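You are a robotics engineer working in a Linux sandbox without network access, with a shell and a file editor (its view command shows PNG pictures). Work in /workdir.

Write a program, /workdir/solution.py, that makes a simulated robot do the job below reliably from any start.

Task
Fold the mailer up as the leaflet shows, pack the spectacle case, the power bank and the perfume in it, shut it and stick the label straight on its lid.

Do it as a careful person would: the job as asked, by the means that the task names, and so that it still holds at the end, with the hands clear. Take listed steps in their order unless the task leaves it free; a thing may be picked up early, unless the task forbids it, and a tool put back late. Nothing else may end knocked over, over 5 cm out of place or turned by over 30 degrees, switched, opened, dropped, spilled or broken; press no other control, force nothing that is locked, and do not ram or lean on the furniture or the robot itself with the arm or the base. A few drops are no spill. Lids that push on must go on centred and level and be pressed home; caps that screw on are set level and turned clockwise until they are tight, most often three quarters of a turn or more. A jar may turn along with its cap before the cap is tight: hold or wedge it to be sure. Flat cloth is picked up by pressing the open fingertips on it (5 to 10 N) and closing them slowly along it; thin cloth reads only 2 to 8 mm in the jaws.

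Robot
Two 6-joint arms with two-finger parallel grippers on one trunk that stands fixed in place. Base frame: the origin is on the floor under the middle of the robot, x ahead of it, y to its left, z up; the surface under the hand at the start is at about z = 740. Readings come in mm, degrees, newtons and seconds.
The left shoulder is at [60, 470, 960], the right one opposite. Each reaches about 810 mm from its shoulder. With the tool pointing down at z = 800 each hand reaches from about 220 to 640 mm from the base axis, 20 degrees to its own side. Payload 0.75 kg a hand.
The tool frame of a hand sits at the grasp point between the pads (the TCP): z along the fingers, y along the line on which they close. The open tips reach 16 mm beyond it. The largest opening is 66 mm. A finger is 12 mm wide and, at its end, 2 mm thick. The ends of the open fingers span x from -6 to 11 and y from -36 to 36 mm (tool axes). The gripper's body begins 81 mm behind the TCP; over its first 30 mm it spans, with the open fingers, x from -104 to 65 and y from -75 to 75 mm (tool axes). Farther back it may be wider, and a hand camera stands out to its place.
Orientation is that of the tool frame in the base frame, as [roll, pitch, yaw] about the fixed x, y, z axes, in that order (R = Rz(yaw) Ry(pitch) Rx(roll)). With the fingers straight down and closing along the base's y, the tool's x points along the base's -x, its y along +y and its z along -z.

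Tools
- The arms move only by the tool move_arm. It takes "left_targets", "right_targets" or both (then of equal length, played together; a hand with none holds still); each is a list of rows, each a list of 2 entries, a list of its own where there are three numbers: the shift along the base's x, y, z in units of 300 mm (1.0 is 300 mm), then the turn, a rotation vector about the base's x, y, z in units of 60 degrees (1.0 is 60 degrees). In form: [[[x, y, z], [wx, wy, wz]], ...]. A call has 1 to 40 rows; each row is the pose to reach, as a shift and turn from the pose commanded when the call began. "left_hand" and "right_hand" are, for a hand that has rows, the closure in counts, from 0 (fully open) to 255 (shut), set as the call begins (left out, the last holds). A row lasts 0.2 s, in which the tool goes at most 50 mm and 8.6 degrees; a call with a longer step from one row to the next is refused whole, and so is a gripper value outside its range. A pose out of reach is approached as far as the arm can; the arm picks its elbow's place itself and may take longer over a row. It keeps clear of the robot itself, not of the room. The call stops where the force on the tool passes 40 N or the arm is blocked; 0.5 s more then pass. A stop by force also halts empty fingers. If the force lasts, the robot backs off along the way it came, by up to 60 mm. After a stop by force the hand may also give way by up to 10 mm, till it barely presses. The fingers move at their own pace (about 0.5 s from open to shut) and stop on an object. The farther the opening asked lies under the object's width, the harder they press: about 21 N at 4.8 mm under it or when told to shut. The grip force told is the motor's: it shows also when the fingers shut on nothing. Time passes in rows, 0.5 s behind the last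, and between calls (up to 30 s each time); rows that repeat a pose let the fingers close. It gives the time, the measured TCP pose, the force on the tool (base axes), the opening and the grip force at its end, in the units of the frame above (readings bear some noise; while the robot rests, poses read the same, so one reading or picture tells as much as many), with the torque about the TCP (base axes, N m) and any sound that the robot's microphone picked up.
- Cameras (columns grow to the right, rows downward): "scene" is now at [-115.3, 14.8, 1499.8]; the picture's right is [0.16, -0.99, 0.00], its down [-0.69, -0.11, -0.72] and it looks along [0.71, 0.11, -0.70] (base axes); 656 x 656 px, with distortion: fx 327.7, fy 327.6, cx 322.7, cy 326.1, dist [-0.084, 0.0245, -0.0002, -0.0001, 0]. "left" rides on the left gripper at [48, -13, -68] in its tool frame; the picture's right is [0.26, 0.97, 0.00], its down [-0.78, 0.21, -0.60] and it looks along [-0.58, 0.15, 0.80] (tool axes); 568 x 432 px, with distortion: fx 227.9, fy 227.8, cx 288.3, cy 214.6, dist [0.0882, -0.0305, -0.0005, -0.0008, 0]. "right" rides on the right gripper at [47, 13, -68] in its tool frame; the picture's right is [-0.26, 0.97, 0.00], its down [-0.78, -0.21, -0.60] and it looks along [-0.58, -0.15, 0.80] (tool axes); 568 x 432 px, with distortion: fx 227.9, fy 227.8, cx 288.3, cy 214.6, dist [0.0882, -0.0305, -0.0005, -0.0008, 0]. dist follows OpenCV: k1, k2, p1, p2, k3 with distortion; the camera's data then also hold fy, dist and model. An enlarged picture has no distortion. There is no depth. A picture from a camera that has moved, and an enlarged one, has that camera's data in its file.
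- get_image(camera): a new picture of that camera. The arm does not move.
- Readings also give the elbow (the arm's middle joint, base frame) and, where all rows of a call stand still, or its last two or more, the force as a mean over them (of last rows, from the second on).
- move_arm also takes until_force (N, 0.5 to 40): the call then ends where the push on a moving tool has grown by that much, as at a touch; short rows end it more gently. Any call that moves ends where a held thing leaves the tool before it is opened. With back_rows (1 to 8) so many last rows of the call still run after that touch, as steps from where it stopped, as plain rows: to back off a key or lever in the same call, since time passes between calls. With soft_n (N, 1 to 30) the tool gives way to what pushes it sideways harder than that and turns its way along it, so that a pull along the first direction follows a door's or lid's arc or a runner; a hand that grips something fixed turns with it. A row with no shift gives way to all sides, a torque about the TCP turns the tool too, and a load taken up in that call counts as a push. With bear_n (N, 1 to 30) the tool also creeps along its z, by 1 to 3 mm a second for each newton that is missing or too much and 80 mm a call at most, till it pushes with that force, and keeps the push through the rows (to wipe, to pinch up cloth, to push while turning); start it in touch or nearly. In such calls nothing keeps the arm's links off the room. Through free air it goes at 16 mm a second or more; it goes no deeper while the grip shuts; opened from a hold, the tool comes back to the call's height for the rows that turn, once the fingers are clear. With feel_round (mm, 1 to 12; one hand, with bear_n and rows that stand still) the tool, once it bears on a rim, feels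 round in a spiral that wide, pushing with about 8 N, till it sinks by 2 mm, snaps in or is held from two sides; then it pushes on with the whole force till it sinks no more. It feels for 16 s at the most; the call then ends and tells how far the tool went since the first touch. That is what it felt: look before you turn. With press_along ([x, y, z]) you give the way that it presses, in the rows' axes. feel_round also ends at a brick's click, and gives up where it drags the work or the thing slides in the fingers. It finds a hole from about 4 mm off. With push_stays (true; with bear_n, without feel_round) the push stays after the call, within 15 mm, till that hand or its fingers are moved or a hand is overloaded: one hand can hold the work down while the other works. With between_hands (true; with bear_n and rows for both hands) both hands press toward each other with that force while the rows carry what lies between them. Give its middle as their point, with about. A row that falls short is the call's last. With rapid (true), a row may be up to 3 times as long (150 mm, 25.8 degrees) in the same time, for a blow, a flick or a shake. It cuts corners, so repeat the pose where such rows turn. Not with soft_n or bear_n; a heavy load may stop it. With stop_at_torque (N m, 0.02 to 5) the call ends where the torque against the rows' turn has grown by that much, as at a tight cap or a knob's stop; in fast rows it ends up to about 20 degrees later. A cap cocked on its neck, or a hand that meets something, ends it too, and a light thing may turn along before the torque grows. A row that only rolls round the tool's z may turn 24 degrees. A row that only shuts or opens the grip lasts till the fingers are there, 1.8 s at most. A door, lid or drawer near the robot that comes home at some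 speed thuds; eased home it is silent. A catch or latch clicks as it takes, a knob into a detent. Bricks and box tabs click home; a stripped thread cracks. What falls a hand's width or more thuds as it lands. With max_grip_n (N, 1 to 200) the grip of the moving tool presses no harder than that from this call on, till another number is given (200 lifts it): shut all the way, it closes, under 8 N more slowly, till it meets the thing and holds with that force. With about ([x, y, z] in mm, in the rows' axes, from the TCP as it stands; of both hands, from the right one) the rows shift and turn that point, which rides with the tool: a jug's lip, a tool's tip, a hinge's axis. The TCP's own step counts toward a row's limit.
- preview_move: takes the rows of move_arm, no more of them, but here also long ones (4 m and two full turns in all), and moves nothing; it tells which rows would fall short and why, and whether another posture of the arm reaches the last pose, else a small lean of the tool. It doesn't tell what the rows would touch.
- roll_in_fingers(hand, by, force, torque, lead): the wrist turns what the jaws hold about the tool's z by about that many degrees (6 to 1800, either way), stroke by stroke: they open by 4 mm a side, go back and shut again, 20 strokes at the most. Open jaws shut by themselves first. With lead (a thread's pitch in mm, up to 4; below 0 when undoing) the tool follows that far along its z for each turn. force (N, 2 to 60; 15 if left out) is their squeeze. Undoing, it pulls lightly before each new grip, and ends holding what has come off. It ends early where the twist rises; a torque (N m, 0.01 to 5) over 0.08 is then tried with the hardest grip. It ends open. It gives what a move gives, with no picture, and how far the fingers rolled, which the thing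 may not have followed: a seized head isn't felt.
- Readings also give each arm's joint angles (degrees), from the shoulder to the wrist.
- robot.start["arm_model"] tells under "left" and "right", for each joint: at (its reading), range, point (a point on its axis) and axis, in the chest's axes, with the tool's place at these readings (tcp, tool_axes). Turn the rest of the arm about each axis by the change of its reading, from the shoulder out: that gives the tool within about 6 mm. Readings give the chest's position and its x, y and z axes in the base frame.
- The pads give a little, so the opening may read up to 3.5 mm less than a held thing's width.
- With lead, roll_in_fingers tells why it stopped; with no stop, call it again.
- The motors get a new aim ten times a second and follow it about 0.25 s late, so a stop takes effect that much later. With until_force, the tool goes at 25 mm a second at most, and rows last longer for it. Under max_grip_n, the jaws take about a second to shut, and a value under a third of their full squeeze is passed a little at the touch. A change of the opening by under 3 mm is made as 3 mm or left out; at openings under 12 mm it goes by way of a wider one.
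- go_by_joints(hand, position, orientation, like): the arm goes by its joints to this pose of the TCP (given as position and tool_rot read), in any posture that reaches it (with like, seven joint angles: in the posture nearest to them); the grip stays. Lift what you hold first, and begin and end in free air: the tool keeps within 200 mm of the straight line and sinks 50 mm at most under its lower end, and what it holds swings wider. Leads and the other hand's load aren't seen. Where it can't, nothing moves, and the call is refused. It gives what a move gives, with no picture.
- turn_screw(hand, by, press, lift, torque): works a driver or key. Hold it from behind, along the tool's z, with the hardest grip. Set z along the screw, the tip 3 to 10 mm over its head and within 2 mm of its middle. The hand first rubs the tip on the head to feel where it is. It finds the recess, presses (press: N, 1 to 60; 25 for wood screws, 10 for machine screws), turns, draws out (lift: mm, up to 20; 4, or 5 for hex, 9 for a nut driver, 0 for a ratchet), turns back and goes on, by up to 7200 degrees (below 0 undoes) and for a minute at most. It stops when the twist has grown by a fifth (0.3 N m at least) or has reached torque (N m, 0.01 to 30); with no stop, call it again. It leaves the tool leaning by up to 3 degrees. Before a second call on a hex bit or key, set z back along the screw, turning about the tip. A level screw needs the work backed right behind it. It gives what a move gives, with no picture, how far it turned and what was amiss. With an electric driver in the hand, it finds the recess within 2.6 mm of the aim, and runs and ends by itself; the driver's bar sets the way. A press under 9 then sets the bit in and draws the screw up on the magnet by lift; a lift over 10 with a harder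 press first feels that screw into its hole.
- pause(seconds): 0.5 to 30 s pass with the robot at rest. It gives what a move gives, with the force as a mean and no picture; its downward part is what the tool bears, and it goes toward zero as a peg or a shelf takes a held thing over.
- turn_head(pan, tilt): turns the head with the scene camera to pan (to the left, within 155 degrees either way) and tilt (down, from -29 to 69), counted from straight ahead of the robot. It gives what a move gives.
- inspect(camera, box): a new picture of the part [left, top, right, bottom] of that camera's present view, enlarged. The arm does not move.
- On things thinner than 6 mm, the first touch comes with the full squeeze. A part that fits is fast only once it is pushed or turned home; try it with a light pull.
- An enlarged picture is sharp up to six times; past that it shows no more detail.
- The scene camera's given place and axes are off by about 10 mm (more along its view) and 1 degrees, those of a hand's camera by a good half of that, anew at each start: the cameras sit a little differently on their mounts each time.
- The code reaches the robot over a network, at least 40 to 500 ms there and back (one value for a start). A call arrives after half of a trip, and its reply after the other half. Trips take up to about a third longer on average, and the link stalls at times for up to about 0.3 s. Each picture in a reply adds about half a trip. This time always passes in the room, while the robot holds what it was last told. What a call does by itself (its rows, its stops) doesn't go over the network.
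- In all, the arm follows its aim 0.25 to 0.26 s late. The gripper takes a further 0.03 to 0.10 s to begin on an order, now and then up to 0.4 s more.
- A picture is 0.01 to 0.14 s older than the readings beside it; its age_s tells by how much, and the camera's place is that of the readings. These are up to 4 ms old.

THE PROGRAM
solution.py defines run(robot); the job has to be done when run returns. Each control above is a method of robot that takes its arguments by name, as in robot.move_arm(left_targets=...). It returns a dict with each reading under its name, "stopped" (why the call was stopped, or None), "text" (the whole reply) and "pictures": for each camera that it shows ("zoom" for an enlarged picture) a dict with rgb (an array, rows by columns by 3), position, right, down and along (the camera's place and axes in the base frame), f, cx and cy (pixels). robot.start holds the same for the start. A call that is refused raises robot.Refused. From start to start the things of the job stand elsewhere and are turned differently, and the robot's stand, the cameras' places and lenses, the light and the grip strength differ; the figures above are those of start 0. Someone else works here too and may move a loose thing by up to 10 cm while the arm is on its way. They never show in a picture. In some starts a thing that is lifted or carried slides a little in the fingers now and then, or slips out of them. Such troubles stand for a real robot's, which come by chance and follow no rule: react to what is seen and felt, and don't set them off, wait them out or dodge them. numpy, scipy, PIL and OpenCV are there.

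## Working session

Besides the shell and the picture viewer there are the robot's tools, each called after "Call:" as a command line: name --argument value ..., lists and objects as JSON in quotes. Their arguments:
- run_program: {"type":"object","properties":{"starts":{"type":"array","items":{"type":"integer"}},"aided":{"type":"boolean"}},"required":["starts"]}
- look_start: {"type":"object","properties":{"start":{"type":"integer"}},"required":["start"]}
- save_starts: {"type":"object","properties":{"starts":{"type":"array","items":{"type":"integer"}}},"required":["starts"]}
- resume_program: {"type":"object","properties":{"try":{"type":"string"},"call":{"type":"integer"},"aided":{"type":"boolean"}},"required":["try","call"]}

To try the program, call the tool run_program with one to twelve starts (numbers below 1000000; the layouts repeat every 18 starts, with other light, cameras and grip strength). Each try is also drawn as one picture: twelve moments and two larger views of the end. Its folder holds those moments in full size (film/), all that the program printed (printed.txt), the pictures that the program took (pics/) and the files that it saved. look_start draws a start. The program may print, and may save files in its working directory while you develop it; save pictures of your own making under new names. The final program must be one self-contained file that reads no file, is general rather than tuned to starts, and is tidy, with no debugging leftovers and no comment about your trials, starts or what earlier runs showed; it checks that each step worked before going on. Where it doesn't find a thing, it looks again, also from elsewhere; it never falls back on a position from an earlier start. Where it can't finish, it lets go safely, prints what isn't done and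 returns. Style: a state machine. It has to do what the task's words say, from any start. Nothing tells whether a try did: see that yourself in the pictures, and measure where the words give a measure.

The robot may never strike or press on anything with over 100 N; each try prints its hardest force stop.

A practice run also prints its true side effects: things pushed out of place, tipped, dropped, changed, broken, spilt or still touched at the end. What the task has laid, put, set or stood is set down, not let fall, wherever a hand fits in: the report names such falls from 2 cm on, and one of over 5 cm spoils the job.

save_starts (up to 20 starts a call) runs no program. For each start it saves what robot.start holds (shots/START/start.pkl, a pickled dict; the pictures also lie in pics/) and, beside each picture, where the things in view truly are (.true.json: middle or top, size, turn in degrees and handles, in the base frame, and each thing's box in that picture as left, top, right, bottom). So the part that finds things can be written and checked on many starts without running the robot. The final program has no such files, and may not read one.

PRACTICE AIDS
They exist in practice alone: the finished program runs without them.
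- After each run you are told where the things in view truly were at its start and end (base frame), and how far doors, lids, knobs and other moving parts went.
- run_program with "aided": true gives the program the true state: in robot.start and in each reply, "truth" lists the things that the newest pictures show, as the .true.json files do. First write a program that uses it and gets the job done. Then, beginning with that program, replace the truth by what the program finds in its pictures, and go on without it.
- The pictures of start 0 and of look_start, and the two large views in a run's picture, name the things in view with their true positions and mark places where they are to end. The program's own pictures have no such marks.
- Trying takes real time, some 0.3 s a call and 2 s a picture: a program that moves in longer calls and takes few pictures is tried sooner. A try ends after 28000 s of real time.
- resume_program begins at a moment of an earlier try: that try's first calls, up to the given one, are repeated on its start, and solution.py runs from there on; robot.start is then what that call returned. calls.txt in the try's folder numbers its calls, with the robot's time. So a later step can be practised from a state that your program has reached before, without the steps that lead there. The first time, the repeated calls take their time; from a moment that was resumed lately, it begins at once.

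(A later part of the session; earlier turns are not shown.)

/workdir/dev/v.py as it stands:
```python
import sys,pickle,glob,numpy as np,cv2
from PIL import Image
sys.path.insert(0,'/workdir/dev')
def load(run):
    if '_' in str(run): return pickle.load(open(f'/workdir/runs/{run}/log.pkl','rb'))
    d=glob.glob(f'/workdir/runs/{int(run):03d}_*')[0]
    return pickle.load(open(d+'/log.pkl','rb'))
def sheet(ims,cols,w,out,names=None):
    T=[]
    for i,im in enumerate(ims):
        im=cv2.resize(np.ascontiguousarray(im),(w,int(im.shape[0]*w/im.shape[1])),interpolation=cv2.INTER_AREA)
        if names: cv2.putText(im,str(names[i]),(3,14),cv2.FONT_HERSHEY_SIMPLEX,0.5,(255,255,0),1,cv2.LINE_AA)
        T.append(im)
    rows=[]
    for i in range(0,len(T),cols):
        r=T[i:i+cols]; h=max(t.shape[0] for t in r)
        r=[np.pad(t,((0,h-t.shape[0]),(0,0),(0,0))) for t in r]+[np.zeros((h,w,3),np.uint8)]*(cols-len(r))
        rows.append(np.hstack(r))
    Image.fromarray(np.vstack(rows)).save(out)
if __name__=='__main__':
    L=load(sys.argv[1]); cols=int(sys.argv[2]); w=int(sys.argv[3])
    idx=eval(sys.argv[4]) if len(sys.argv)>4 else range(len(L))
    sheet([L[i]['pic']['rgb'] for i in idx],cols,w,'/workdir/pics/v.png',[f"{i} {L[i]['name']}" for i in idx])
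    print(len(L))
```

```bash
cd /workdir/dev && cat shape.py hand.py pack.py shut.py
```

```text
# ---------------------------------------------------------------- measuring the mailer

Panel = namedtuple("Panel", "parent out distance outline")


def whole_panels():
    """The panels of both halves by name, each after its parent."""
    panels = {}
    for name, (parent, out, distance, outline) in PANELS.items():
        out, outline = vec(*out, 0), np.array([(x, y, 0) for x, y in outline], float)
        if outline[0, 1] == 0:
            panels[name] = Panel(parent, out, distance, np.vstack([outline[1:-1], outline[-2:0:-1] * MIRROR["right"]]))
            continue
        for side, mirror in MIRROR.items():
            panels[f"{side} {name}"] = Panel(parent if parent in panels else f"{side} {parent}", out * mirror, distance,
                                             (outline * mirror)[::SIDE[side]])
    return panels


def inside(outline, points):
    """Which flat points lie inside a panel's outline."""
    sides, off = np.roll(outline, -1, 0) - outline, points[:, None] - outline
    return (sides[:, 1] * off[..., 0] >= sides[:, 0] * off[..., 1]).all(1)


def panel_rims():
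    """Points round all panels as edges, with the number of each one's panel and of the panel beyond (-1 at a cut)."""
    rims = [(a + (b - a) * t, unit(b - a), np.cross(UP, unit(b - a)), number)
            for number, panel in enumerate(WHOLE.values()) for a, b in zip(panel.outline, np.roll(panel.outline, -1, 0))
            for t in np.linspace(0, 1, 2 * int(np.linalg.norm(b - a) / 5) + 3)[1::2]]
    points, along, outward, numbers = map(np.array, zip(*rims))
    beyond = np.array([inside(panel.outline, points + outward) for panel in WHOLE.values()])
    return as_edges(points, along, outward), numbers, np.where(beyond.any(0), beyond.argmax(0), -1)


WHOLE = whole_panels()
RIMS, RIM_PANEL, RIM_BEYOND = panel_rims()


class Shape:
    """The mailer at a place with its creases at certain angles."""

    def __init__(self, place, angles):
        self.place, self.angles, frames = place, angles, {}
        for name, panel in WHOLE.items():
            R, t = frames.get(panel.parent, (place.R, place.origin))
            crease = panel.out * panel.distance + UP * CARD / 2
            turn = rot(vec(panel.out[1], -panel.out[0], 0) * angles.get(name, 0.0))
            frames[name] = R @ turn, t + R @ (crease - turn @ crease)
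        self.R, self.t = map(np.array, zip(*frames.values()))

    def changed(self, names, by):
        """This shape with its place changed by the first three values and the named creases by the others."""
        return Shape(self.place.changed(by[:3]), {**self.angles, **{n: self.angles.get(n, 0.0) + b for n, b in zip(names, by[3:])}})

    def rims(self, chosen, heights):
        """The chosen edges of the panels, each at its height in the card's thickness."""
        panels = RIM_PANEL[chosen]
        return np.einsum("nij,knj->kni", self.R[panels], RIMS[:, chosen] + np.multiply.outer(heights, UP)) + self.t[panels]

    def faces(self, eye):
        """For each panel, the height of the face that shows from a point."""
        return CARD * (((eye - self.t) * self.R[:, :, 2]).sum(1) > 0)

    def cover(self, view, scale=1):
        """The mask of the pixels that the mailer covers, in a picture that is smaller by a scale."""
        mask = np.zeros(view.light[::scale, ::scale].shape, np.uint8)
        corners = [(panel.outline + UP * z) @ R.T + t for panel, z, R, t in zip(WHOLE.values(), self.faces(view.pose[0]), self.R, self.t)]
        pixels = np.round(view.project(np.vstack(corners)) * 16 / scale).astype(np.int32)
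        for outline in np.split(pixels, np.cumsum([len(points) for points in corners[:-1]])):
            cv2.fillConvexPoly(mask, outline, 1, shift=4)
        return mask

    def open_cuts(self, eye):
        """The numbers of the edge points at which a cut or a sharp fold shows from a point."""
        normals = self.R[:, :, 2]
        chosen = np.flatnonzero((RIM_BEYOND < 0) | ((normals[RIM_PANEL] * normals[RIM_BEYOND]).sum(1) < 0.5))
        points, _, outside = self.rims(chosen, CARD / 2)
        facing = 2 * ((outside - points) * (eye - points)).sum(1) > 0.3 * np.linalg.norm(eye - points, axis=1)
        chosen, points = chosen[facing], points[facing]
        shown = points[:, 2] > TABLE + CARD
        for panel, R, t in zip(WHOLE.values(), self.R, self.t):
            start, end = (points - t) @ R - UP * CARD / 2, (eye - t) @ R - UP * CARD / 2
            share = start[:, 2] / (start[:, 2] - end[2])
            shown &= ~((share > 0.004) & (share < 1) & inside(panel.outline, start + share[:, None] * (end - start)))
        return chosen[shown]


class Evidence:
    """What a picture shows of card: where it is, where it is not, and where its cut edges run."""

    def __init__(self, view):
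        share = balanced(view)
        self.view, self.brown = view, np.minimum((share[..., 0] - share[..., 2]) / (share[..., 0] + share[..., 2] + 0.12), 0.2)
        card, light = (self.brown > 0.11) & (share[..., 0] > 0.12), share.mean(-1)
        dark = (~card & (light < 0.42)).astype(np.uint8)
        hidden = cv2.morphologyEx(cv2.morphologyEx(dark, cv2.MORPH_CLOSE, np.ones((7, 7))), cv2.MORPH_OPEN, np.ones((13, 13)))
        hidden = hidden | cv2.dilate(hidden, np.ones((9, 9))) & dark
        self.known = (hidden == 0) & (card | (light > 0.2)) & open_view(view)
        self.votes = (np.where(card, 1, -2) * self.known).astype(np.float32)
        slope = np.hypot(*np.gradient(np.log(share[..., 0] + 0.1)))
        within = cv2.erode(cv2.morphologyEx(card.astype(np.uint8), cv2.MORPH_CLOSE, np.ones((5, 5))), np.ones((9, 9))) > 0
        self.rough = np.where(within, np.minimum(cv2.GaussianBlur(slope, (0, 0), 1.6) / 0.09, 1.3) - 0.35, 0).astype(np.float32)

    def area_score(self, shape):
        """How well a shape's silhouette agrees with the picture, in pixels."""
        return 4 * (shape.cover(self.view, 2) * self.votes[::2, ::2]).sum()

    def full_score(self, shape):
        cuts = self.view.project(shape.rims(shape.open_cuts(self.view.pose[0]), CARD / 2)[0])
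        return self.area_score(shape) + 30 * np.nansum(read(self.rough, cuts))

    def shift(self, shape, *steps):
        """Moves a shape, in ever smaller steps, to where its silhouette agrees best."""
        for step, way in product(steps, np.diag([1, 1, 0.4])):
            shape = max((shape.changed((), way * step * n) for n in (0, -1, 1, -2, 2, -3, 3)), key=self.area_score)
        return shape

    def scan(self, shape, names, step):
        """Sets each named crease to the angle that agrees best."""
        for name in names:
            angles = np.arange(-70 if "ear" in name else -3, 94 if name == "lid" else 125, step)
            shape = max([shape] + [Shape(shape.place, {**shape.angles, name: angle}) for angle in angles], key=self.full_score)
        return shape

    def fit(self, shape, names, reaches):
        """Lays the shape's outline and cut edges on the picture's."""
        view, everything = self.view, np.arange(len(RIM_PANEL))
        faces = shape.faces(view.pose[0])[RIM_PANEL]
        pixels = view.project(shape.rims(everything, faces))
        beyond = pixels[0] + 4 * across(pixels)
        outer = everything[(read(shape.cover(view), beyond) == 0) & (read(self.known, beyond) == 1)]
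        cuts = np.setdiff1d(shape.open_cuts(view.pose[0]), outer)
        cuts = cuts[np.nan_to_num(read(self.rough, pixels[0, cuts])) != 0]
        chosen, heights, count = np.r_[outer, cuts], np.r_[faces[outer], np.full(len(cuts), CARD / 2)], len(outer)

        def seek(_, u, n, reach):
            found, height = steps_across(self.brown, u, n, reach, self.known)
            steps = np.arange(-reach, reach + 0.1, 0.5)
            ridge = np.nan_to_num(read(self.rough, u[count:, None] + n[count:, None] * steps[:, None]))
            found[count:] = u[count:] + n[count:] * steps[np.argmax(ridge - 0.02 * np.abs(steps), 1), None]
            return found, np.r_[height[:count] > 0.05, ridge.max(1) > 0.25]

        return shape.changed(names, fit_outline(view, lambda v: view.project(shape.changed(names, v).rims(chosen, heights)),
                                                vec(6, 6, 2, *[3] * len(names)), reaches, seek)[0])

    def measure(self, shape, names):
        """The shape that the picture shows, given that of a guess only the place and the named creases may be wrong."""
        shape = self.fit(self.shift(self.scan(self.shift(shape, 16, 8), names, 6), 6, 3), names, (8, 5))
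        return self.fit(self.scan(shape, names, 2.5), names, (5, 4, 3))

    def misfit(self, shape):
        """The pixels in and round a shape that speak against it, as a share of those that speak for it."""
        cover = shape.cover(self.view)
        wrong = self.votes * (2.0 * cover - cv2.dilate(cover, np.ones((31, 31)))) < 0
        return cv2.morphologyEx(wrong.astype(np.uint8), cv2.MORPH_OPEN, np.ones((5, 5))).sum() / max(1, (self.votes * cover > 0).sum())


# ---------------------------------------------------------------- a hand at the mailer

FINGER = vec(0, 34, 16)     # the tip of the open gripper's working finger


class Hand:
    """A hand at work on the mailer. It is told everything in the mailer's axes, as if it were the left hand."""

    def __init__(self, job, name):
        self.job, self.name, self.rig, self.arm = job, name, job.rig, job.rig.arms[name]
        self.mirror = MIRROR[name]

    def pose(self, point, R, offset=TIP):
        m, box = self.mirror, self.job.box
        return pose_at(box.at(m * point), box.R @ (m[:, None] * R * m), m * offset)

    def where(self, offset=TIP):
        return self.mirror * self.job.box.local(self.arm.point(self.mirror * offset))

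    def go(self, *stops, offset=TIP, push=(0, 0, 0), braced=0.0, grip=None, **options):
        """Leads a point of the tool through stops, each a place and the tool's axes. With braced, the other hand
        pushes back with that share of the level push."""
        paths = {self.name: [self.pose(*stop, offset) for stop in stops]}
        pushes = {self.name: self.job.box.way(self.mirror * np.atleast_2d(push))}
        if braced:
            other = self.rig.arms[OTHER[self.name]]
            paths[other.hand] = [other.aim]
            pushes[other.hand] = pushes[self.name] * vec(-braced, -braced, 0) + UP * other.push[2]
        self.rig.move(paths, pivot=self.mirror * offset, push=pushes, grip=None if grip is None else {self.name: grip},
                      **options)

    def travel(self, *stops, offset=TIP, **options):
        """Goes by the joints to the first stop and straight on through the others."""
        poses = [self.pose(*stop, offset) for stop in stops]
        self.rig.go(self.name, *self.rig.by_joints(self.name, poses[0]), *poses[1:], **options)

    def settle(self, offset=TIP):
        self.rig.settle(self.name, self.mirror * offset)

    def rise(self, height, **options):
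        self.arm.trim = np.zeros(3)
        self.rig.shift(self.name, UP * max(0.0, TABLE + height - self.arm.aim[0][2]), **options)

    def hold(self, x, y, R, z=CARD + 1, force=12.0, grip=SHUT):
        """Presses the fingertips on the card."""
        self.travel(((x, y, z + 80), R), ((x, y, z + 7), R), grip=grip)
        self.go(((x, y, z), R), step=4)
        self.go(((x, y, z), R), push=(0, 0, -force))

    def let_go(self, height=90.0):
        self.rig.shift(self.name, UP * 6, step=6)
        self.rise(height)


# ---------------------------------------------------------------- packing

# Each of the goods: its colour and size; the middle of its underside in the mailer and its axes there; and the ways to
# hold it (which way round the hand is, and its pitch along the thing), which all keep the hand off the lid.
Good = namedtuple("Good", "name colour size slot axes holds")
GOODS = (Good("power bank", "black", vec(85, 50, 20), vec(3, 28, CARD), np.eye(3), ((-1, 21), (-1, 15))),
         Good("perfume", "green", vec(75, 34, 26), vec(2, -36, CARD), np.eye(3), ((-1, 21), (-1, 15))),
         Good("spectacle case", "red", vec(135, 48, 26), vec(-8, 4, CARD + 26), Ry(-8) @ Rx(-3) @ Rz(-90), ((1, 8), (-1, 8))))

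HAND_CORNERS = np.array([(x, y * side, z) for side in (1, -1)
                         for xs, y, zs in (((-18, 18), 48, (-17,)), ((-31, 31), 61, (-50,)), ((-35, 35), 78, (-70, -105)),
                                           ((-104,), 25, (-85, -135)), ((65,), 25, (-60, -85)), ((-38, 38), 38, (-150, -215)))
                         for x in xs for z in zs], float)


def off_platform(pose):
    """By how much a hand at this pose clears the robot's platform."""
    return (pose[0] + HAND_CORNERS @ pose[1].T - [PLATFORM[0], 0, PLATFORM[1]])[:, ::2].max(1).min()


class Packer(Folder):
    """Puts the goods into the mailer with the left hand."""

    def seek_good(self, good):
        """The place of one of the goods on the table, and its size as it lies there."""
        length, width, height = good.size
        sizes = [good.size, vec(length, height, width)]
        view = self.rig.look("scene", vec(390, 410, TABLE), 300)
        score, place, size = find_block(view, good.colour, sizes, lambda x, y: 150 < x < 700 and 130 < y < 720)
        say('   seek', good.name, round(score, 2), place and place.origin, place and place.angle)
        if score < 0.5:
            raise Trouble(f"the {good.name} is not in sight")
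        return fit_block(view, place, size, (8, 5, 3))[0], size

    def plan_grasp(self, good, place, size):
        """The poses at which the hand takes a thing and sets it down."""
        arm, best = self.arms["left"], (0.0, None)
        for half_turn, (side, pitch), lean in product((0, 180), good.holds, (0, 9, -9, 18, -18, 27, -27)):
            held, depth = Ry(-pitch) @ axes(-UP, vec(0, side, 0)), UP * (size[2] - 14)
            take = pose_at(place.origin + depth, Rz(place.angle + half_turn) @ Rx(lean) @ held)
            put = pose_at(self.box.at(good.slot + good.axes @ depth), self.box.R @ good.axes @ held)
            room = min(arm.room(p + UP * up, R) for p, R in (take, put) for up in (0, 90))
            score = 100 + min(room, 20) + pitch - 2 * abs(lean) - np.linalg.norm(rotvec(take[1] @ arm.aim[1].T)) / 30
            if room > 4 and off_platform(take) > 3 and score > best[0]:
                best = score, (take, put)
        if best[1] is None:
            raise Trouble(f"no grasp reaches the {good.name}")
        return best[1]

    def take_good(self, good):
        """Closes in on a thing by the hand's camera and lifts it. Gives the pose at which to set it down."""
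        rig, arm = self.rig, self.arms["left"]
        place, size = self.seek_good(good)
        for distance, reaches in ((130, (24, 14, 8, 4, 3)), (40, (16, 8, 5, 4))):
            p, R = self.plan_grasp(good, place, size)[0]
            rig.go("left", *rig.by_joints("left", (p + UP * distance, R)), grip=OPEN)
            before = place
            place, share = fit_block(rig.look("left"), place, size, reaches)
            say('   fit', distance, round(share, 2), place.origin - before.origin, place.angle - before.angle)
            if share < 0.4:
                raise Trouble(f"the {good.name} is not where it was")
        (p, R), put = self.plan_grasp(good, place, size)
        rig.go("left", (p + UP * 24, R))
        rig.settle("left")
        for height in (10, 5, 0):
            rig.go("left", (p + UP * height, R), step=5)
            say('   down', rig.miss("left"), arm.force)
            if rig.miss("left")[2] < -2.5 and arm.force[2] > 12:
                raise Trouble(f"a finger came down on the {good.name}")
        rig.grip("left", SHUT, rest=6, max_grip_n=9)
        self.mark('gripped', self.left)
        rig.go("left", (p + UP * 90, R), step=15, carrying=True)
        if abs(arm.gap - size[1]) > 5:
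            raise Trouble(f"the {good.name} is not in the hand")
        return put

    def put_good(self, good, put):
        rig, (p, R) = self.rig, put
        rim = p + UP * (70 - good.slot[2]) + self.box.way(-0.5 * good.slot[2], 0, 0)
        beside = rim + self.box.way(-45, 150, 18)
        way = [(vec(*q[:2], max(q[2], beside[2])), S) for q, S in rig.by_joints("left", (beside, R))]
        rig.go("left", *way, (rim + self.box.way(-20, 15, 15), R), (rim + UP * 6, R), step=25, carrying=True)
        rig.settle("left")
        self.mark('over', self.left)
        rig.go("left", (p + UP * 8, R), step=12, carrying=True)
        rig.settle("left")
        rig.go("left", (p - UP * 2, R), step=4, push=-2 * UP)
        self.mark('set', self.left)
        rig.go("left", put, grip=self.arms["left"].gap + 9, rest=2, max_grip_n=200)
        rig.go("left", (rim, R), (rim + self.box.way(-25, 10, 20), R), (beside, R), step=25)


# ---------------------------------------------------------------- shutting

RIM = 64.4      # the height of the lid's crease


def lid(y=0.0):
    return Crease((60, y, RIM), UP, 173, up=(-1, 0, 0))


def tuck(lid_angle, y=0.0):
    return Crease(lid(y).point(lid_angle, 116.5), lid().turn(lid_angle) @ UP, 164, up=lid().turn(lid_angle) @ lid().up)


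def wing(lid_angle):
    return Crease(lid(86.5).point(lid_angle, 56), (0, 1, 0), 105, up=lid().turn(lid_angle) @ lid().up)


class Shutter(Packer):
    """Folds the lid's flaps and shuts it."""

    def fold_wing(self, hand, holder, rest):
        """Leads a wing round with the front finger and squeezes it against the lid."""
        give, heading = curve({0: rest, 15: rest + 7, 60: rest + 7, 120: rest}), curve({20: 18, 110: 0})

        def stop(t):
            return wing(give(t)).point(t, 38, 2), Rz(heading(t)) @ axes(vec(0, -1, -0.42), vec(1, 0, 0))

        upright = Ry(-21) @ axes(-UP, vec(0, -1, 0))
        holder.travel(((-50, 190, 135), upright), ((-35, 60, 135), upright), grip=SHUT)
        holder.hold(-12, 20, upright, z=CARD + 52, force=8)
        self.mark('held', holder)
        start, R = wing(rest).point(-42, 50), stop(0)[1]
        hand.travel((start + vec(10, 70, 30), R), (start, R), offset=INNER, grip=OPEN)
        hand.settle(INNER)
        self.mark('behind', hand, INNER)
        for angles in (arc(-25, 20, 14), arc(30, 50, 14), arc(60, 90, 14), arc(100, 135, 14)):
            hand.go(*map(stop, angles), offset=INNER, step=12, push=[wing(rest).force(t, 36) * (t > -10) for t in angles])
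            self.mark('led', hand, INNER)
        pinch, R = wing(rest).point(180, 33, 1.4), stop(180)[1]
        hand.go((pinch, R), grip=SHUT, rest=3, step=8)
        self.mark('squeezed', hand)
        hand.go((pinch, R), grip=OPEN, rest=1)
        hand.go((pinch + vec(0, 110, 15), R), step=20)
        holder.let_go(130)
        holder.go(((-50, 190, 135), upright))

    def hold_rim(self, hand):
        if self.holding[hand.name] != "rim":
            hand.hold(-5, 95, leaning(-90, 35, 180), z=RIM + 2, force=9)
            self.holding[hand.name] = "rim"

    def crease_tuck(self, hand, rest):
        """Pinches the tuck from the side and turns it forward."""
        def pinch(t, out=0.0):
            crease = tuck(rest + t / 40, 66)
            R = crease.turn(1.05 * t) @ axes(vec(0, -1, 0), crease.up)
            return crease.point(t, 27) - R[:, 2] * out, R

        hand.travel(pinch(0, 90), pinch(0), grip=50)
        hand.settle()
        self.rig.grip(hand.name, SHUT)
        hand.go(*map(pinch, arc(0, 92)), step=14, rest=1)
        self.mark('rolled', hand)
        hand.go(*map(pinch, arc(92, 48, 15)), step=14)
        hand.go(pinch(48), grip=16, rest=1)
        hand.go(pinch(48, 70))

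    def steer_tuck(self, hand, rest, bent):
        """With one finger on the tuck and one on the lid, swings the lid down and leads the tuck in behind the front wall."""
        def astride(lid_angle, angle):
            on_tuck = tuck(lid_angle, -24).point(angle, 37, CARD / 2)
            across = on_tuck - lid(-24).point(lid_angle, 90, CARD / 2)
            pitch, gap = max(-10, np.degrees(np.arctan2(-across[2], -across[0]))), np.linalg.norm(across)
            R = Ry(-pitch) @ Rx(-np.interp(lid_angle + angle, (50, 135), (30, 8))) @ axes(-UP, vec(1, 0, 0))
            return (on_tuck + R[:, 1] * gap / 2, R), gap

        def force(lid_angle, angle):
            crease, on_tuck = tuck(lid_angle), min(3.3 * (angle - bent), 215) / 37
            left = min(20 + 3.5 * (lid_angle - rest), 165) - on_tuck * (37 + 116.5 * np.cos(np.radians(angle)))
            return crease.turn(angle) @ crease.up * on_tuck + crease.up * max(0.0, left) / 90

        (point, R), gap = astride(rest, bent)
        hand.travel((point + vec(0, 170, 50), R), (point + UP * 40, R), (point + UP * 10, R), grip=gap)
        hand.settle()
        self.mark('above', hand)
        for leg in ([(rest, bent), (20, bent + 7)], [(32, bent + 11), (42, bent + 15)], [(46, 68), (46, 80)], [(46, 92)],
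                    [(46, 104)], [(46, 114)], [(53, 114), (59, 113)], [(64, 111)], [(69, 108)]):
            hand.go(*[astride(*at)[0] for at in leg], grip=astride(*leg[-1])[1], step=6, rest=1, braced=0.7,
                    push=[force(*at) for at in leg])
            self.mark(f'steer{leg[-1]}', hand)
        R, finger = Ry(-8) @ Rx(-12) @ axes(-UP, vec(1, 0, 0)), vec(0, hand.arm.opening / 2, 16)
        hand.go((lid(-24).point(69, 90, CARD / 2), R), offset=finger, push=-2 * UP, step=6, braced=0.7)
        self.mark('turned', hand)
        for angle, down in ((73, 2), (80, 3), (86, 4), (90, 6), (91, 14)):
            hand.go((lid(-24).point(angle, 96, CARD / 2), R), offset=FINGER, grip=OPEN, step=6, push=-down * UP, rest=1)
            self.mark('down', hand, FINGER)
        hand.let_go(130)
```

```bash
cd /workdir/dev && cat label.py dbg.py dev_st.py cfg.py main.py; cat mk.sh s.sh w.sh; cat d4.py
```

```text
# ---------------------------------------------------------------- the label

FEEDER_TOP = TABLE + 75.3
LID_TOP = RIM + CARD / 2
STRIP = 100 / 3                 # the label bends across its length, at about each third
LABEL_EDGES = edges_of([[(-33, 0), (-33, 50), (33, 50), (33, 0)]], 0, 3)
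LABEL_SPOT = vec(0, -15, LID_TOP)
RAILING = -680                  # how far to the right a hand may go


def paper_steps(view, point):
    """A search for the steps from white paper near a point, with its print wiped out, to anything less blue."""
    size = int(3 * view.focal[0] / np.linalg.norm(point - view.pose[0])) * 2 + 1
    blue, free = np.sqrt(cv2.morphologyEx(view.smooth[..., 2], cv2.MORPH_CLOSE, np.ones((size, size), np.uint8)) / 255), open_view(view)

    def seek(_, u, n, reach):
        found, height = steps_across(blue, u, n, reach, free)
        return found, height > 0.025

    return seek


def find_label(view):
    """How well a label on its dark feeder agrees with the picture at best (up to 1), and its rough place there."""
    step, half = 3.0, 54
    grid = level_grid((20, -760), (880, 60), FEEDER_TOP, step)
    light = np.clip(view.sample(balanced(view).mean(-1), grid), 0.45, 0.75)
    pale = np.where(view.sample(open_view(view).astype(np.float32), grid) > 0.5, (light - 0.6) / 0.15, 0).astype(np.float32)
    best = 0.0, None
    for angle in range(-180, 180, 4):
        x, y, _ = np.moveaxis(level_grid((-half * step,) * 2, (half * step + 1,) * 2, 0, step) @ Rz(angle), -1, 0)
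        label, top = (np.abs(x) < 33) & (np.abs(y) < 50), (np.abs(x - 57) < 51) & (np.abs(y) < 59)
        round_it = (np.abs(x - 90) < 50) & (np.abs(y) < 85) & ~top
        parts = ((label, 0.35), (top & (x > 34), -0.3), (top & ~label & (x < 34), -0.15), (round_it, 0.2))
        score = cv2.matchTemplate(pale, sum(part * weight / part.sum() for part, weight in parts).astype(np.float32), cv2.TM_CCORR)
        row, column = np.unravel_index(np.argmax(score), score.shape)
        if score[row, column] > best[0]:
            best = score[row, column], Place(*grid[row + half, column + half, :2], angle, FEEDER_TOP)
    return best


class LabelGrip:
    """A pinch of one end of the label. The fingers lie in that end's plane, slanted from the label's short way."""

    def __init__(self, end, slant, side):
        self.end, self.hinge = end, Crease((-22, end * STRIP / 2, 0), (0, end, 0), 0)
        self.tip = self.hinge.point(0, 21.5)
        self.R = axes(Rz(-end * slant)[:, 0], UP * side)

    def pose(self, place, bend, by=(0, 0, 0)):
        """The hand's pose for a label that lies at a place with the pinched end bent up, shifted in the label's axes."""
        return pose_at(place.at(self.hinge.carry(bend, self.tip) + by), place.R @ self.hinge.turn(bend) @ self.R)

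    def hanging(self, pose, values):
        """The label's edges in a hand at this pose, by its slip (x, y, turn), its twist and the droop of its free thirds."""
        edges = LABEL_EDGES
        for y, droop in ((-STRIP / 2, 3 + values[5]), (STRIP / 2, 10 + values[4])):
            hinge = Crease((0, self.end * y, 0), (0, -self.end, 0), 0)
            edges = np.where(self.end * LABEL_EDGES[:1, :, 1:2] < y, hinge.carry(-droop, edges), edges)
        local = Place(*values[:3], 0).at((edges - self.tip) @ Ry(values[3]).T)
        return pose[0] + (TIP + local @ self.R) @ pose[1].T

    def slipped(self, values):
        """Takes note of how the label has slipped between the fingers."""
        back = Rz(-values[2])
        self.tip, self.R = self.tip - back @ vec(values[0], values[1], 0), back @ self.R


class Labeller(Shutter):
    """Peels the label off its feeder with the right hand and sticks it on the lid."""

    def seek_label(self):
        view = self.rig.look("scene", vec(400, -350, FEEDER_TOP), 270)
        score, place = find_label(view)
        say('   label', round(score, 2), place.origin, place.angle)
        if score < 0.65:
            raise Trouble("the label is not in sight")
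        return fit_place(view, place, LABEL_EDGES, (8, 5, 3), paper_steps(view, place.origin))[0]

    def label_goal(self, grip):
        return Place(*self.box.at(LABEL_SPOT)[:2], self.box.angle + 90 * (1 + grip.end), TABLE + LID_TOP)

    def plan_peel(self, place):
        """The best pinch of the label, and the angle to which it bends the label's end."""
        arm, best = self.arms["right"], (-np.inf, None)
        for end, slant, side, bend in product((-1, 1), (90, 70, 110, 50), (1, -1), (15, 22, 30, 40, 50)):
            grip = LabelGrip(end, slant, side)
            p, R = grip.pose(place, bend)
            low = p - R[:, 2] * 15 - UP * 10 * np.sin(np.radians(bend)), R
            poses = [low, (p, R), (p + UP * 100, R)] + [grip.pose(self.label_goal(grip), 30, by) for by in (0 * UP, vec(0, end * 60, 100))]
            room = min(arm.room(*pose) for pose in poses)
            score = min(room, 22) - 0.4 * bend - 0.1 * abs(slant - 90) - 20 * (end > 0) + (R[:, 0] @ place.R[:, 0] > 0)
            if room > 5 and min(map(off_platform, poses)) > 5 and (low[0] + HAND_CORNERS @ R.T)[:, 1].min() > RAILING:
                best = max(best, (score, (grip, bend)), key=lambda pair: pair[0])
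        if best[1] is None:
            raise Trouble("no pinch reaches the label")
        return best[1]

    def peel_label(self):
        """Closes in on the label by the hand's camera, pinches one end and peels it off toward the other."""
        rig, place = self.rig, self.seek_label()
        grip, bend = self.plan_peel(place)
        say('   plan', grip.end, bend, grip.R[:, 2], grip.R[:, 1], self.arms['right'].readings_for(*grip.pose(place, bend)))
        p, R = grip.pose(place, bend)
        above = p - R[:, 2] * 25 + UP * 55 + R[:, 0] * (20 if R[:, 0] @ place.R[:, 0] > 0 else -25)
        rig.go("right", *self.over("right", (above, R), FEEDER_TOP + 110), (above, R), grip=OPEN)
        before = place
        view = rig.look("right")
        place, share = fit_place(view, place, LABEL_EDGES, (16, 10, 5, 3), paper_steps(view, place.origin), vec(20, 20, 8, 5))
        say('   fit', round(share, 2), place.origin - before.origin, place.angle - before.angle)
        if share < 0.4:
            raise Trouble("the label is not where it was")
        normal, gap = grip.hinge.turn(bend) @ UP, 16 + 0.45 * bend

        def under(angle, opening, below=0.0, back=0.0):
            """The pose in which the lower finger carries the label's edge at this angle."""
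            edge = grip.hinge.point(angle, STRIP) - grip.hinge.point(bend, STRIP)
            return grip.pose(place, bend, edge + normal * (opening / 2 - below) - grip.hinge.turn(bend) @ grip.R[:, 2] * back)

        start = under(0, gap, 6, 28)
        rig.go("right", (start[0] + UP * 45, start[1]), start, grip=gap)
        rig.settle("right")
        rig.go("right", under(0, gap, 6), step=8)
        rig.settle("right")
        self.mark('round', self.right)
        rig.go("right", *[under(angle, gap) for angle in arc(0, bend, 10)], step=5)
        self.mark('bent', self.right)
        rig.go("right", under(bend, 12), grip=12)
        rig.go("right", under(bend, -3), grip=SHUT, rest=3)
        self.mark('pinched', self.right)
        for inward, up in ((1, 6), (4, 14), (7, 22), (10, 32)):
            rig.go("right", grip.pose(place, bend, (0, -grip.end * inward, up)), step=4)
            self.mark('peel', self.right)
            if np.linalg.norm(self.right.arm.force) > 17:
                raise Trouble("the label does not come off")
        rig.shift("right", UP * 80, step=20)
        self.mark('peeled', self.right)
        return grip

    def over(self, hand, pose, height):
        """Poses on the way by the joints to above a pose, all at this height or higher."""
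        return [(vec(*p[:2], max(p[2], height)), R) for p, R in self.rig.by_joints(hand, (vec(*pose[0][:2], max(pose[0][2], height)), pose[1]))]

    def aim_label(self, grip):
        """Holds the label over its place and measures how it sits in the fingers."""
        rig, goal = self.rig, self.label_goal(grip)
        for _ in range(3):
            pose = grip.pose(goal, 30, (0, -grip.end * 15, 68))
            rig.go("right", *self.over("right", pose, self.right.arm.aim[0][2]), pose, step=25, rest=3)
            view, held = rig.look("scene", goal.at(0, 0, 40), 130), self.right.arm.pose()
            values, _, agree = fit_outline(view, lambda v: view.project(grip.hanging(held, v)), vec(1, 1, 1.5, 2, 2, 1),
                                           (24, 14, 8, 4, 3), paper_steps(view, held[0]))
            say('   hang', values, round(agree.mean(), 2))
            if agree.mean() < 0.4:
                raise Trouble("the label is not in the hand")
            grip.slipped(values)
            if abs(values[2]) < 1.5:
                return 10 + values[4], 3 + values[5]
        raise Trouble("the label does not hold still in the fingers")

    def lay_label(self, grip, droops):
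        """Sets the label's far end on the lid and lays the rest down; the left hand holds it while the right lets go."""
        rig, goal = self.rig, self.label_goal(grip)
        slopes = np.radians(30 + np.cumsum(droops))

        def laid(share, up=0.0):
            return grip.pose(goal, 30, (0, -grip.end * STRIP * (1 - np.cos(share * slopes)).sum(), STRIP * np.sin(share * slopes).sum() + up))

        rig.go("right", laid(1, 8), step=10)
        rig.settle("right")
        self.mark('hover', self.right)
        for share in (1, 0.7, 0.4, 0.2, 0.04):
            rig.go("right", laid(share), step=5)
            self.mark(f'lay{share}', self.right)
        R = leaning(-90, 25, 180)
        for y in (18, -10):
            self.left.hold(0, y, R, z=LID_TOP + 1, force=8)
            self.mark('held', self.left)
            if y > 0:
                self.left.let_go(LID_TOP + 30)
        p, S = grip.pose(goal, 30, grip.hinge.turn(30) @ UP * 4)
        rig.go("right", (p, S), grip=14, rest=2)
        self.mark('open', self.right)
        for out in (6, 14, 40):
            rig.go("right", (p + goal.way(0, grip.end * out, 0), S), step=5)
            self.mark('out', self.right)
        rig.go("right", (p + goal.way(0, grip.end * 60, 100), S))
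        self.left.let_go(LID_TOP + 30)
        self.park("right")
        self.mark('laid', self.left)

    def press_label(self):
        """Dabs the label on, from the end that sticks already to the other."""
        R = leaning(-90, 25, 180)
        for y, x in product((40, 20, 0, -20, -40), (0, -24, 24)):
            point = LABEL_SPOT + vec(x, y, 0)
            self.left.go((point + UP * 12, R), (point + UP * 4, R), (point, R), (point, R), (point, R), (point + UP * 8, R),
                         push=np.outer((0, 0, -2, -9, -9, 0), UP), step=12)
        self.left.let_go(LID_TOP + 90)
        self.mark('pressed', self.left)


# ---- development only
import pickle, base64, zlib, time
np.set_printoptions(precision=1,suppress=True,linewidth=200)
_out=open('out.txt','w'); LOG=[]; TRUTH={}; CALLS=[0]; NOW=[0]; JOB=[None]; RESUME=None
def say(*a): print(*[round(float(x),1) if isinstance(x,(float,np.floating)) else x for x in a],file=_out,flush=True)
def note(r):
    NOW[0]=r.get('t',NOW[0])
    for x in (r.get('truth') or []): TRUTH[x['name']]=dict(x,t=NOW[0])
class Spy:
    def __init__(s,robot): s._r=robot; s.start=robot.start; s.Refused=robot.Refused
    def __getattr__(s,name):
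        f=getattr(s._r,name)
        def g(**k):
            CALLS[0]+=1
            r=f(**k); note(r)
            if r.get('stopped') and 'as much as was asked' not in r['stopped']: say('   STOP',CALLS[0],r['stopped'][:160])
            if name=='move_arm':
                for line in r['text'].split('\n'):
                    if any(w in line for w in ('sound','click','short','thud','left the tool','itself')): say('   TEXT',CALLS[0],line[:200])
            return r
        return g
_look=Rig.look
def _logged(rig,camera,at=None,half=None,name=None):
    v=_look(rig,camera,at,half); j=JOB[0]
    LOG.append(dict(name=name or getattr(j,'state',''),cam=camera,call=CALLS[0],pic=dict(rgb=v.rgb,f=v.focal[0],fy=v.focal[1],cx=v.centre[0],cy=v.centre[1],dist=v.dist,position=v.pose[0],right=v.pose[1][:,0],down=v.pose[1][:,1],along=v.pose[1][:,2]),
       told=v.told,mount=getattr(v,'mount',None),truth=dict(TRUTH),now=NOW[0],q={h:a.q for h,a in rig.arms.items()},pose={h:a.pose() for h,a in rig.arms.items()},gap={h:a.gap for h,a in rig.arms.items()},errors={h:a.errors.copy() for h,a in rig.arms.items()},
       box=None if j is None or j.box is None else (*j.box.origin[:2],j.box.angle)))
    return v
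Rig.look=_logged
def snap(name,X=0,Y=0,Z=40,half=190):
    j=JOB[0]; return j.rig.look('scene',j.box.at(X,Y,Z),half,name=str(name))
def save(): pickle.dump(LOG,open('log.pkl','wb'))
def angles(only=None):
    ab=lambda n:''.join(w[0] for w in n.split()[1:])+('' if n!='mailer lid' else 'id')
    return ' '.join(f"{ab(n)}={t['now']:.0f}{'' if t['t']==NOW[0] else '?'}" for n,t in sorted(TRUTH.items()) if 'now' in t and (ab(n) in only.split() if only else abs(t['now'])>0.6))
def true_mailer():
    m=TRUTH['mailer']; return vec(m['centre'][0],m['centre'][1],m['yaw']+90)
def plain(x):
    if isinstance(x,View): return ('View',dict(x.__dict__,rgb=np.zeros(x.rgb.shape,np.uint8),light=None,brown=None,smooth=None))
    if type(x).__module__==Place.__module__ and hasattr(x,'__dict__'): return (type(x).__name__,{k:plain(v) for k,v in x.__dict__.items() if k not in('robot','reply')})
    if isinstance(x,dict): return {k:plain(v) for k,v in x.items()}
    if isinstance(x,list): return [plain(v) for v in x]
    return x
def unplain(x):
    if isinstance(x,tuple) and len(x)==2 and isinstance(x[0],str) and isinstance(x[1],dict):
        o=object.__new__(globals()[x[0]]); o.__dict__.update({k:unplain(v) for k,v in x[1].items()}); return o
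    if isinstance(x,dict): return {k:unplain(v) for k,v in x.items()}
    if isinstance(x,list): return [unplain(v) for v in x]
    return x
def checkpoint(name):
    j=JOB[0]; j.rig.take(j.robot.pause(seconds=0.5))
    d=plain({k:v for k,v in j.__dict__.items() if k not in('robot','arms','left','right','hands')})
    open(f'ck_{name}.txt','w').write(f"{CALLS[0]} "+base64.b64encode(zlib.compress(pickle.dumps((d,TRUTH)))).decode()); say('## checkpoint',name,CALLS[0],NOW[0])
def restore(j):
    if not RESUME: return False
    n,b=RESUME.split(); CALLS[0]=int(n); d,T=pickle.loads(zlib.decompress(base64.b64decode(b))); TRUTH.update(T); d=unplain(d)
    rig=d.pop('rig')
    for h in HANDS: j.arms[h].__dict__.update(rig.arms[h].__dict__)
    j.rig.__dict__.update({k:v for k,v in rig.__dict__.items() if k!='arms'}); j.__dict__.update(d)
    return True
def guarded(f):
    def run(robot):
        note(robot.start); t=time.time()
        try: f(Spy(robot))
        except Trouble as e: say('TROUBLE',e)
        except Exception:
            import traceback; say(traceback.format_exc()); print('EXC',traceback.format_exc()[-300:])
        save(); say('real',round(time.time()-t),'robot',NOW[0],'calls',CALLS[0])
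    return run
def st(tag,h,off=TIP,names=None,at=(20,0,50,230)):
    j=JOB[0]; snap(tag,*at); say(tag,h.name[0],h.where(off),'F',h.mirror*(j.box.R.T@h.arm.force),'g',h.arm.gap,angles(names),true_mailer(),'t',TRUTH['mailer']['tilt'])
def cam(tag,h,off=TIP,box=(150,60,450,290),names=None):
    j=JOB[0]; r=j.robot.inspect(camera=h.name,box=list(box)); LOG.append(dict(name=str(tag),pic=r['pictures']['zoom']))
def true_place():
    T=TRUTH; m=T['mailer']; c=np.array(m['centre'][:2]); a=m['yaw']+90; d=[]
    for n,(X,Y) in {'mailer left outer wall':(0,98),'mailer right outer wall':(0,-98),'mailer front wall':(-59,0),'mailer back wall':(59,0)}.items():
        if n in T and T[n]['t']==m['t']: p=np.array(T[n]['pivot'][:2])-c; d.append(wrap(np.degrees(np.arctan2(p[1],p[0])-np.arctan2(Y,X))-a))
    return vec(*c,a+np.clip(np.mean(d),-.5,.5) if d else a)
def truth_box(j):
    snap('truth',20,0,40,260); t=true_place()
    if not hasattr(j,'bias'): j.bias=vec(*j.box.origin[:2],j.box.angle)-t
    j.box=Place(*(t+j.bias)); say('box',t+j.bias,angles())
def now(name,default=0): return TRUTH['mailer '+name]['now']
SKIP=set()
def _mark(j,tag,h,off=TIP,**k):
    if tag not in SKIP or k: st(tag,h,off)
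    for n,t in TRUTH.items():
        ab=''.join(w[0] for w in n.split()[1:])+('' if n!='mailer lid' else 'id')
        if ab in k and t['t']==NOW[0] and abs(t['now']-k[ab])>28: raise Trouble(f'{n} is {t["now"]}')
Folder.mark=_mark
STOP_AT=None; TRIES=2
SKIP={'led','lid','pressed','lean8','lean0','lean-9','lean11','lean-12','behind','held','turned','above'}
TN={'front':'front wall','back':'back wall','lid':'lid','tuck':'tuck flap'}
for _s in HANDS: TN.update({f'{_s} front ear':f'{_s} front ear',f'{_s} back ear':f'{_s} back ear',f'{_s} outer':f'{_s} outer wall',f'{_s} top':f'{_s} wall top',f'{_s} inner':f'{_s} inner wall',f'{_s} wing':f'{_s} lid wing'})
def tru(n): t=TRUTH.get('mailer '+TN[n]); return '-' if not t else f"{t['now']:.0f}{'' if t['t']==NOW[0] else '?'}"
def _seen(j,sh,names,mis):
    LOG[-1].update(name='see '+j.state[-12:],shape=(vec(*sh.place.origin[:2],sh.place.angle),dict(sh.angles)),names=names)
    p=vec(*sh.place.origin[:2],sh.place.angle)
    say('   see',len(LOG)-1,p,p-true_place() if 'mailer' in TRUTH else '',f'{mis:.3f}',' '.join(f"{n}={sh.angles[n]:.0f}/{tru(n)}" for n in names),'tilt',TRUTH['mailer']['tilt'] if 'mailer' in TRUTH else '')
def _enter(j,state):
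    j.state=state; n=j.entered=getattr(j,'entered',-1)+1
    if state==STOP_AT: raise SystemExit
    if j.box is not None and not j.__dict__.pop('fresh',0): checkpoint(str(n))
    say('##',n,state,NOW[0],angles()); save()
def _mark2(j,tag,h,off=TIP,**k):
    if 'mailer' not in TRUTH or j.box is None: return
    if j.state.endswith('label'):
        a=h.arm; j.rig.look('scene',a.point()*[1,1,0]+vec(0,40*(a.point()[1]>-150),820),100,name=tag); t=TRUTH['label']; say('  ',tag,'tip',a.point(),'F',a.force,'g',a.gap,'lab',vec(*t['centre']),t['yaw'],t['tilt'])
    elif tag in SKIP: say('  ',tag,h.name[0],h.where(off),'F',h.mirror*(j.box.R.T@h.arm.force),'g',h.arm.gap)
    else: snap(tag,20,0,50,230); say('  ',tag,len(LOG)-1,h.name[0],h.where(off),'F',h.mirror*(j.box.R.T@h.arm.force),'g',h.arm.gap,angles(),true_mailer(),'t',TRUTH['mailer']['tilt'])
Job.seen=_seen; Job.enter=_enter; Job.mark=_mark2
@guarded
def run(robot):
    j=JOB[0]=Job(robot); state='find the mailer'
    if restore(j): state=globals().get('FROM') or j.state; j.fresh=1; j.entered-=1
    try: j.run(state)
    except SystemExit: pass
    say('END',j.state,angles())
#!/bin/bash
# mk.sh files... ; CK="RUN name" embeds a checkpoint
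cd /workdir/dev; cat "$@" > ../solution.py
if [ -n "$CK" ]; then set -- $CK; f=$(ls -d /workdir/runs/$1_${3:-*}/ck_$2.txt | head -1); echo "RESUME='$(cat $f)'" >> ../solution.py; echo "resume $(basename $(dirname $f)) call $(cut -d' ' -f1 $f)"; fi
python3 -m py_compile ../solution.py
#!/bin/bash
# s.sh RUN : troubles per start
for d in /workdir/runs/$1_*; do echo "# $(basename $d) $(tail -1 $d/out.txt)"; grep -n "TROUBLE\|Traceback\|Error\|STOP" $d/out.txt | grep -v "left the tool" | cut -c1-${2:-150}; done
#!/bin/bash
# w.sh RUN START from to
sed -n "$3,$4p" /workdir/runs/$1_start$2/out.txt | grep -v "## checkpoint" | cut -c1-${5:-230}
# dry run of the state machine: d4.py [v] [python to exec]
import sys
exec(open('lib.py').read()); exec(open('dry.py').read())
VERBOSE='v' in sys.argv[1:]
TYP={'lid':5,'back':44,'front':9,'left outer':47,'right outer':47,'left top':35,'right top':35,'tuck':44}
for a in sys.argv[1:]:
    if '=' in a: exec(a)
def sync(j):
    for n,a in j.angles.items():
        w=n.split(' ',1)
        if w[0] in HANDS: STATE[w[0]][w[1]]=a
        else: state(**{n:a})
def see(j,*names):
    if j.state=='lift the lid' and getattr(j,'pried',0): j.angles['lid']=TYP['lid']
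    if j.state=='raise the back wall': j.angles['back']=TYP['back']
    if j.state=='lift the front wall' and 'front' in names: j.angles['front']=TYP['front']
    if j.state=='fold the right back ear': j.angles['back']=TYP['back']-10
    sync(j)
def enter(j,s):
    j.state=s; sync(j); print('##',s); j.rig.clicks=0
    if s=='stick the label': raise SystemExit
def mark(j,tag,h,off=None,**k):
    if tag=='trouble': raise SystemExit
    if tag=='lid': j.pried=1
    if tag=='lean-9': j.rig.clicks+=2
    if tag=='drawn': j.angles['back']=70 if j.angles['back']<60 else 88; sync(j)
    if tag=='r112' and h.name=='right': state('right',outer=90,top=90,inner=90)
    if tag.startswith('steer'): a,b=eval(tag[5:]); state(lid=a,tuck=b)
    if VERBOSE: print('--',tag)
Job.see=see; Job.enter=enter; Job.mark=mark; Job.do_pack=lambda j,g:None; DryRobot.Refused=KeyError
j=dry_job(Job,320,60,-20)
try: j.run('lift the lid')
except SystemExit: print('rows',j.robot.rows,'calls',j.robot.calls)
if 'foot' in sys.argv: [print(k,v) for k,v in FOOT.items() if v[0]>150]
```

```bash
cd /workdir/dev && mkdir -p old/c72 && cp *.py old/c72/ && cat t32.py | head -50; cat dry.py | head -80; cat lib.py; cat t33.py
```

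```text
exec(open('lib.py').read()); import json
LAY={}
for s in range(18):
    T={}
    for f in glob.glob(f'../shots/{s}/pics/*.true.json'):
        d=json.load(open(f)); d=d if isinstance(d,list) else d.get('things',d)
        for t in d: T[t['name']]=t
    LAY[s]=T
def foot(t):
    c=np.array(t['centre'][:2]); return c+(CORNERS[::2,:2]*t['size'][:2])@Rz(t['yaw'])[:2,:2].T
if __name__=='__main__':
  print(LAY[0]['label'], LAY[0].get('label feeder'))
  for s,T in LAY.items():
    out=f"{s:2d} "
    l=T['label']; P=Place(*l['centre'][:2],l['yaw']+90); F=P.at(np.array([(-9,59,0),(111,59,0)]))[:,:2]
    out+=f"feeder {F[0].round()} {F[1].round()} "
    for n in ('spectacle case','power bank','perfume','basket','facecloth'):
        if n in T:
            f=foot(T[n]); k=f[:,1].argmin()
            if f[k,1]<330: out+=f" {n[:4]} {f[k].round()}"
    print(out,[n for n in T if not n.startswith('mailer') and n not in('spectacle case','power bank','perfume','label','label feeder')])
# dry-run checker: exec after the solution's code
import sys
np.set_printoptions(precision=0,suppress=True,linewidth=200)
def say(*a): print(*a)
def hand_boxes(g):
    B=[]
    for s in (1,-1):
        for z0 in (16,10,2,-8,-20,-34,-50):
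            z1={16:10,10:2,2:-8,-8:-20,-20:-34,-34:-50,-50:-70}[z0]; d=min(66,16-(z0+z1)/2)
            y=sorted([s*(g/2+d*0.12),s*(g/2+2+d*0.39)]); B.append(('finger' if z0<10 else 'tip',(-5-d*0.39,y[0],z1),(5+d*0.39,y[1],z0)))
    return B+[('rail',(-35,-78,-105),(35,78,-70)),('block',(-104,-25,-135),(-35,25,-85)),('cam',(35,-25,-85),(65,25,-60)),('wrist',(-38,-38,-215),(38,38,-105))]
def cloud(pose,g,skip=('tip',)):
    P=[]
    for n,lo,hi in hand_boxes(g):
        if n in skip: continue
        k=2 if n=='finger' else 4
        P.append(np.stack(np.meshgrid(*[np.linspace(a,b,k) for a,b in zip(lo,hi)]),-1).reshape(-1,3))
    return pose[0]+np.vstack(P)@pose[1].T
def dist(P,pose,g,skip=()):
    L=(P-pose[0])@pose[1]; best=(1e9,'')
    for n,lo,hi in hand_boxes(g):
        if n in skip: continue
        d=np.maximum(np.array(lo)-L,L-np.array(hi)); d=np.linalg.norm(np.maximum(d,0),axis=1)+np.minimum(d.max(1),0)
        if d.min()<best[0]: best=(d.min(),n)
    return best
def panel_points(name):
    poly=np.array(PANELS[name][3],np.float32); lo,hi=poly.min(0),poly.max(0)
    G=np.stack(np.meshgrid(*[np.linspace(a,b,int((b-a)/6)+2) for a,b in zip(lo,hi)]),-1).reshape(-1,2)
    G=np.array([p for p in G if cv2.pointPolygonTest(poly,(float(p[0]),float(p[1])),True)>=-0.1]+list(poly))
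    return np.c_[G,np.full(len(G),1.4)]
PP={n:panel_points(n) for n in PANELS}
STATE={'left':{},'right':{}}; DRY=[None]; FRAMES=[]
def state(side=None,**k):
    for h in ([side] if side else HANDS): STATE[h].update({n.replace('_',' '):v for n,v in k.items()})
class DryRobot:
    start=None
    def move_arm(s,**k): s.rows+=len(k.get('left_targets') or k.get('right_targets')); s.calls+=1; return dict(stopped=None,text='')
    def pause(s,**k): return dict(stopped=None,text='')
    rows=0; calls=0
def dry_take(rig,reply):
    return reply
Rig.take=dry_take
_move=Rig.move; _rows=Rig.rows_for
def dry_rows(rig,paths,*a):
    rows=_rows(rig,paths,*a); rig.last_rows=rows; return rows
Rig.rows_for=dry_rows
def dry_move(rig,paths,**k):
    _move(rig,paths,**k); j=DRY[0]; rows=rig.last_rows
    for h in HANDS: rig.arms[h].q=rig.arms[h].aim_q; rig.arms[h].gap=rig.arms[h].opening; rig.arms[h].force=np.zeros(3)
    f=sys._getframe(1)
    while f.f_code.co_name in('go','shift','grip','both','travel','rise','settle'): f=f.f_back
    for h in paths:
        g=rig.arms[h].opening; Q=np.array([r[h].q for r in rows]); o=OTHER[h]; out={}
        def rec(n,v,w=''):
            if v<out.get(n,(1e9,))[0]: out[n]=(v,w)
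        for r in rows[::2]+rows[-1:]:
            P=cloud(r[h].aim,g); Bd=cloud(r[h].aim,g,('tip','finger'))
            rec('table',Bd[:,2].min()-740); rec('platform',np.maximum(P[:,0]-185,P[:,2]-836).min())
            rec('other',dist(P,r[o].aim if o in r else rig.arms[o].aim,rig.arms[o].opening)[0])
            for zz in (770,820):
                B=j.box.local(P[P[:,2]<zz]); key=(getattr(j,'state',''),h,zz)
                if len(B) and 'carry' not in f.f_code.co_name and 'drag' not in f.f_code.co_name: k=np.abs(B[:,1]).argmax(); FOOT[key]=max(FOOT.get(key,(0,0)),(round(abs(B[k,1])),round(B[k,0])))
            rec('far',640-P[:,0].max())
            rec('feeder',np.maximum(P[:,1]+215,P[:,2]-820).min())
            rec('items',np.maximum(250-P[:,1],P[:,2]-768).min())
            for side in HANDS:
                for n in PANELS:
                    if n in('base','top'): continue
                    W=j.box.at(folded(n,STATE[side],PP[n])*MIRROR[side])
                    if W[:,2].max()<746 or np.linalg.norm(W-r[h].aim[0],axis=1).min()>200: continue
                    d,w=dist(W,r[h].aim,g,('tip',)); rec(side[0]+'.'+n,d+(6 if w=='finger' else 0),w)
        warn=' '.join(f"{n}{'/'+w if w else ''}={v-(6 if w=='finger' else 0):.0f}" for n,(v,w) in out.items() if v<(20 if n=='other' else FINGER_OK if w=='finger' else 5))
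        room=min((Q-JOINT_RANGE[:,0]).min(),(JOINT_RANGE[:,1]-Q).min())
        if room<12: warn+=f' ROOM={room:.0f}'
        if np.abs(Q[:,4]).min()<13: warn+=f' Q5={np.abs(Q[:,4]).min():.0f}'
        if Q[-1,4]<0: warn+=' FLIPPED'
        if Q[:,2].min()<28: warn+=f' STRETCH={Q[:,2].min():.0f}'
        key=(h,tuple(re.sub(r'=.*','',w) for w in warn.split())); same=LAST.get(h)==key; LAST[h]=key
        if (warn and not same) or (VERBOSE and h==list(paths)[0]): print(f"{f.f_code.co_name}:{f.f_lineno} {h[0]} n={len(rows)}",j.box.local(rig.arms[h].point()),Q[-1],warn)
Rig.move=dry_move
exec(''.join(open('/workdir/dev/'+f).read() for f in 'core.py see.py model.py goods.py shape.py hand.py job0.py fold.py pack.py shut.py label.py job.py'.split()))
import pickle,glob,sys,time
from v import load,sheet
np.set_printoptions(precision=1,suppress=True,linewidth=200)
def say(*a): print(*a)
def view_of(l):
    v=View(l['pic'])
    if l.get('mount') is not None: v.hand,v.mount,v.gap=l['cam'],l['mount'],l['gap'][l['cam']]
    return v
def draw(v,*sets,im=None):
    im=v.rgb.copy() if im is None else im
    for P,c in zip(sets,((255,0,0),(0,255,0),(0,128,255),(255,255,0))):
        for u in np.asarray(P).reshape(-1,2):
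            if np.isfinite(u).all() and np.abs(u).max()<5000: cv2.circle(im,(int(u[0]*16),int(u[1]*16)),12,c,-1,cv2.LINE_AA,4)
    return im
exec(open('lib.py').read())
ims=[];names=[]
for r in sys.argv[1:]:
  for d in sorted(glob.glob(f'../runs/{r}_*')):
    L=load(d.split('/')[-1])
    for i,l in enumerate(L):
        if l.get('cam')=='left' and l['name'].startswith('pack'):
            g=[g for g in GOODS if g.name in l['name']][0]; v=view_of(l); t=l['truth'][g.name]
            t0=time.time(); sc,pl,size=find_block(v,g.colour,[g.size],lambda x,y:np.hypot(x-t['centre'][0],y-t['centre'][1])<60)
            if pl is None: print(d[-8:],i,g.name,'none'); continue
            out=[]
            for reaches in ((16,8,5,4),(16,10,6)):
                p,share=fit_block(v,pl,size,reaches); out+=[round(share,2),(p.origin[:2]-t['centre'][:2]),round(wrap(p.angle-t['yaw'],180),1)]
            print(d[-8:],i,g.name,t['size'],round(sc,2),*out,round(time.time()-t0,1))
            ims.append(draw(v,v.project(p.at(block_edges(v,p,size)[0])))[:330,120:460]); names.append(i)
sheet(ims,6,320,'/workdir/pics/v.png',names)
```

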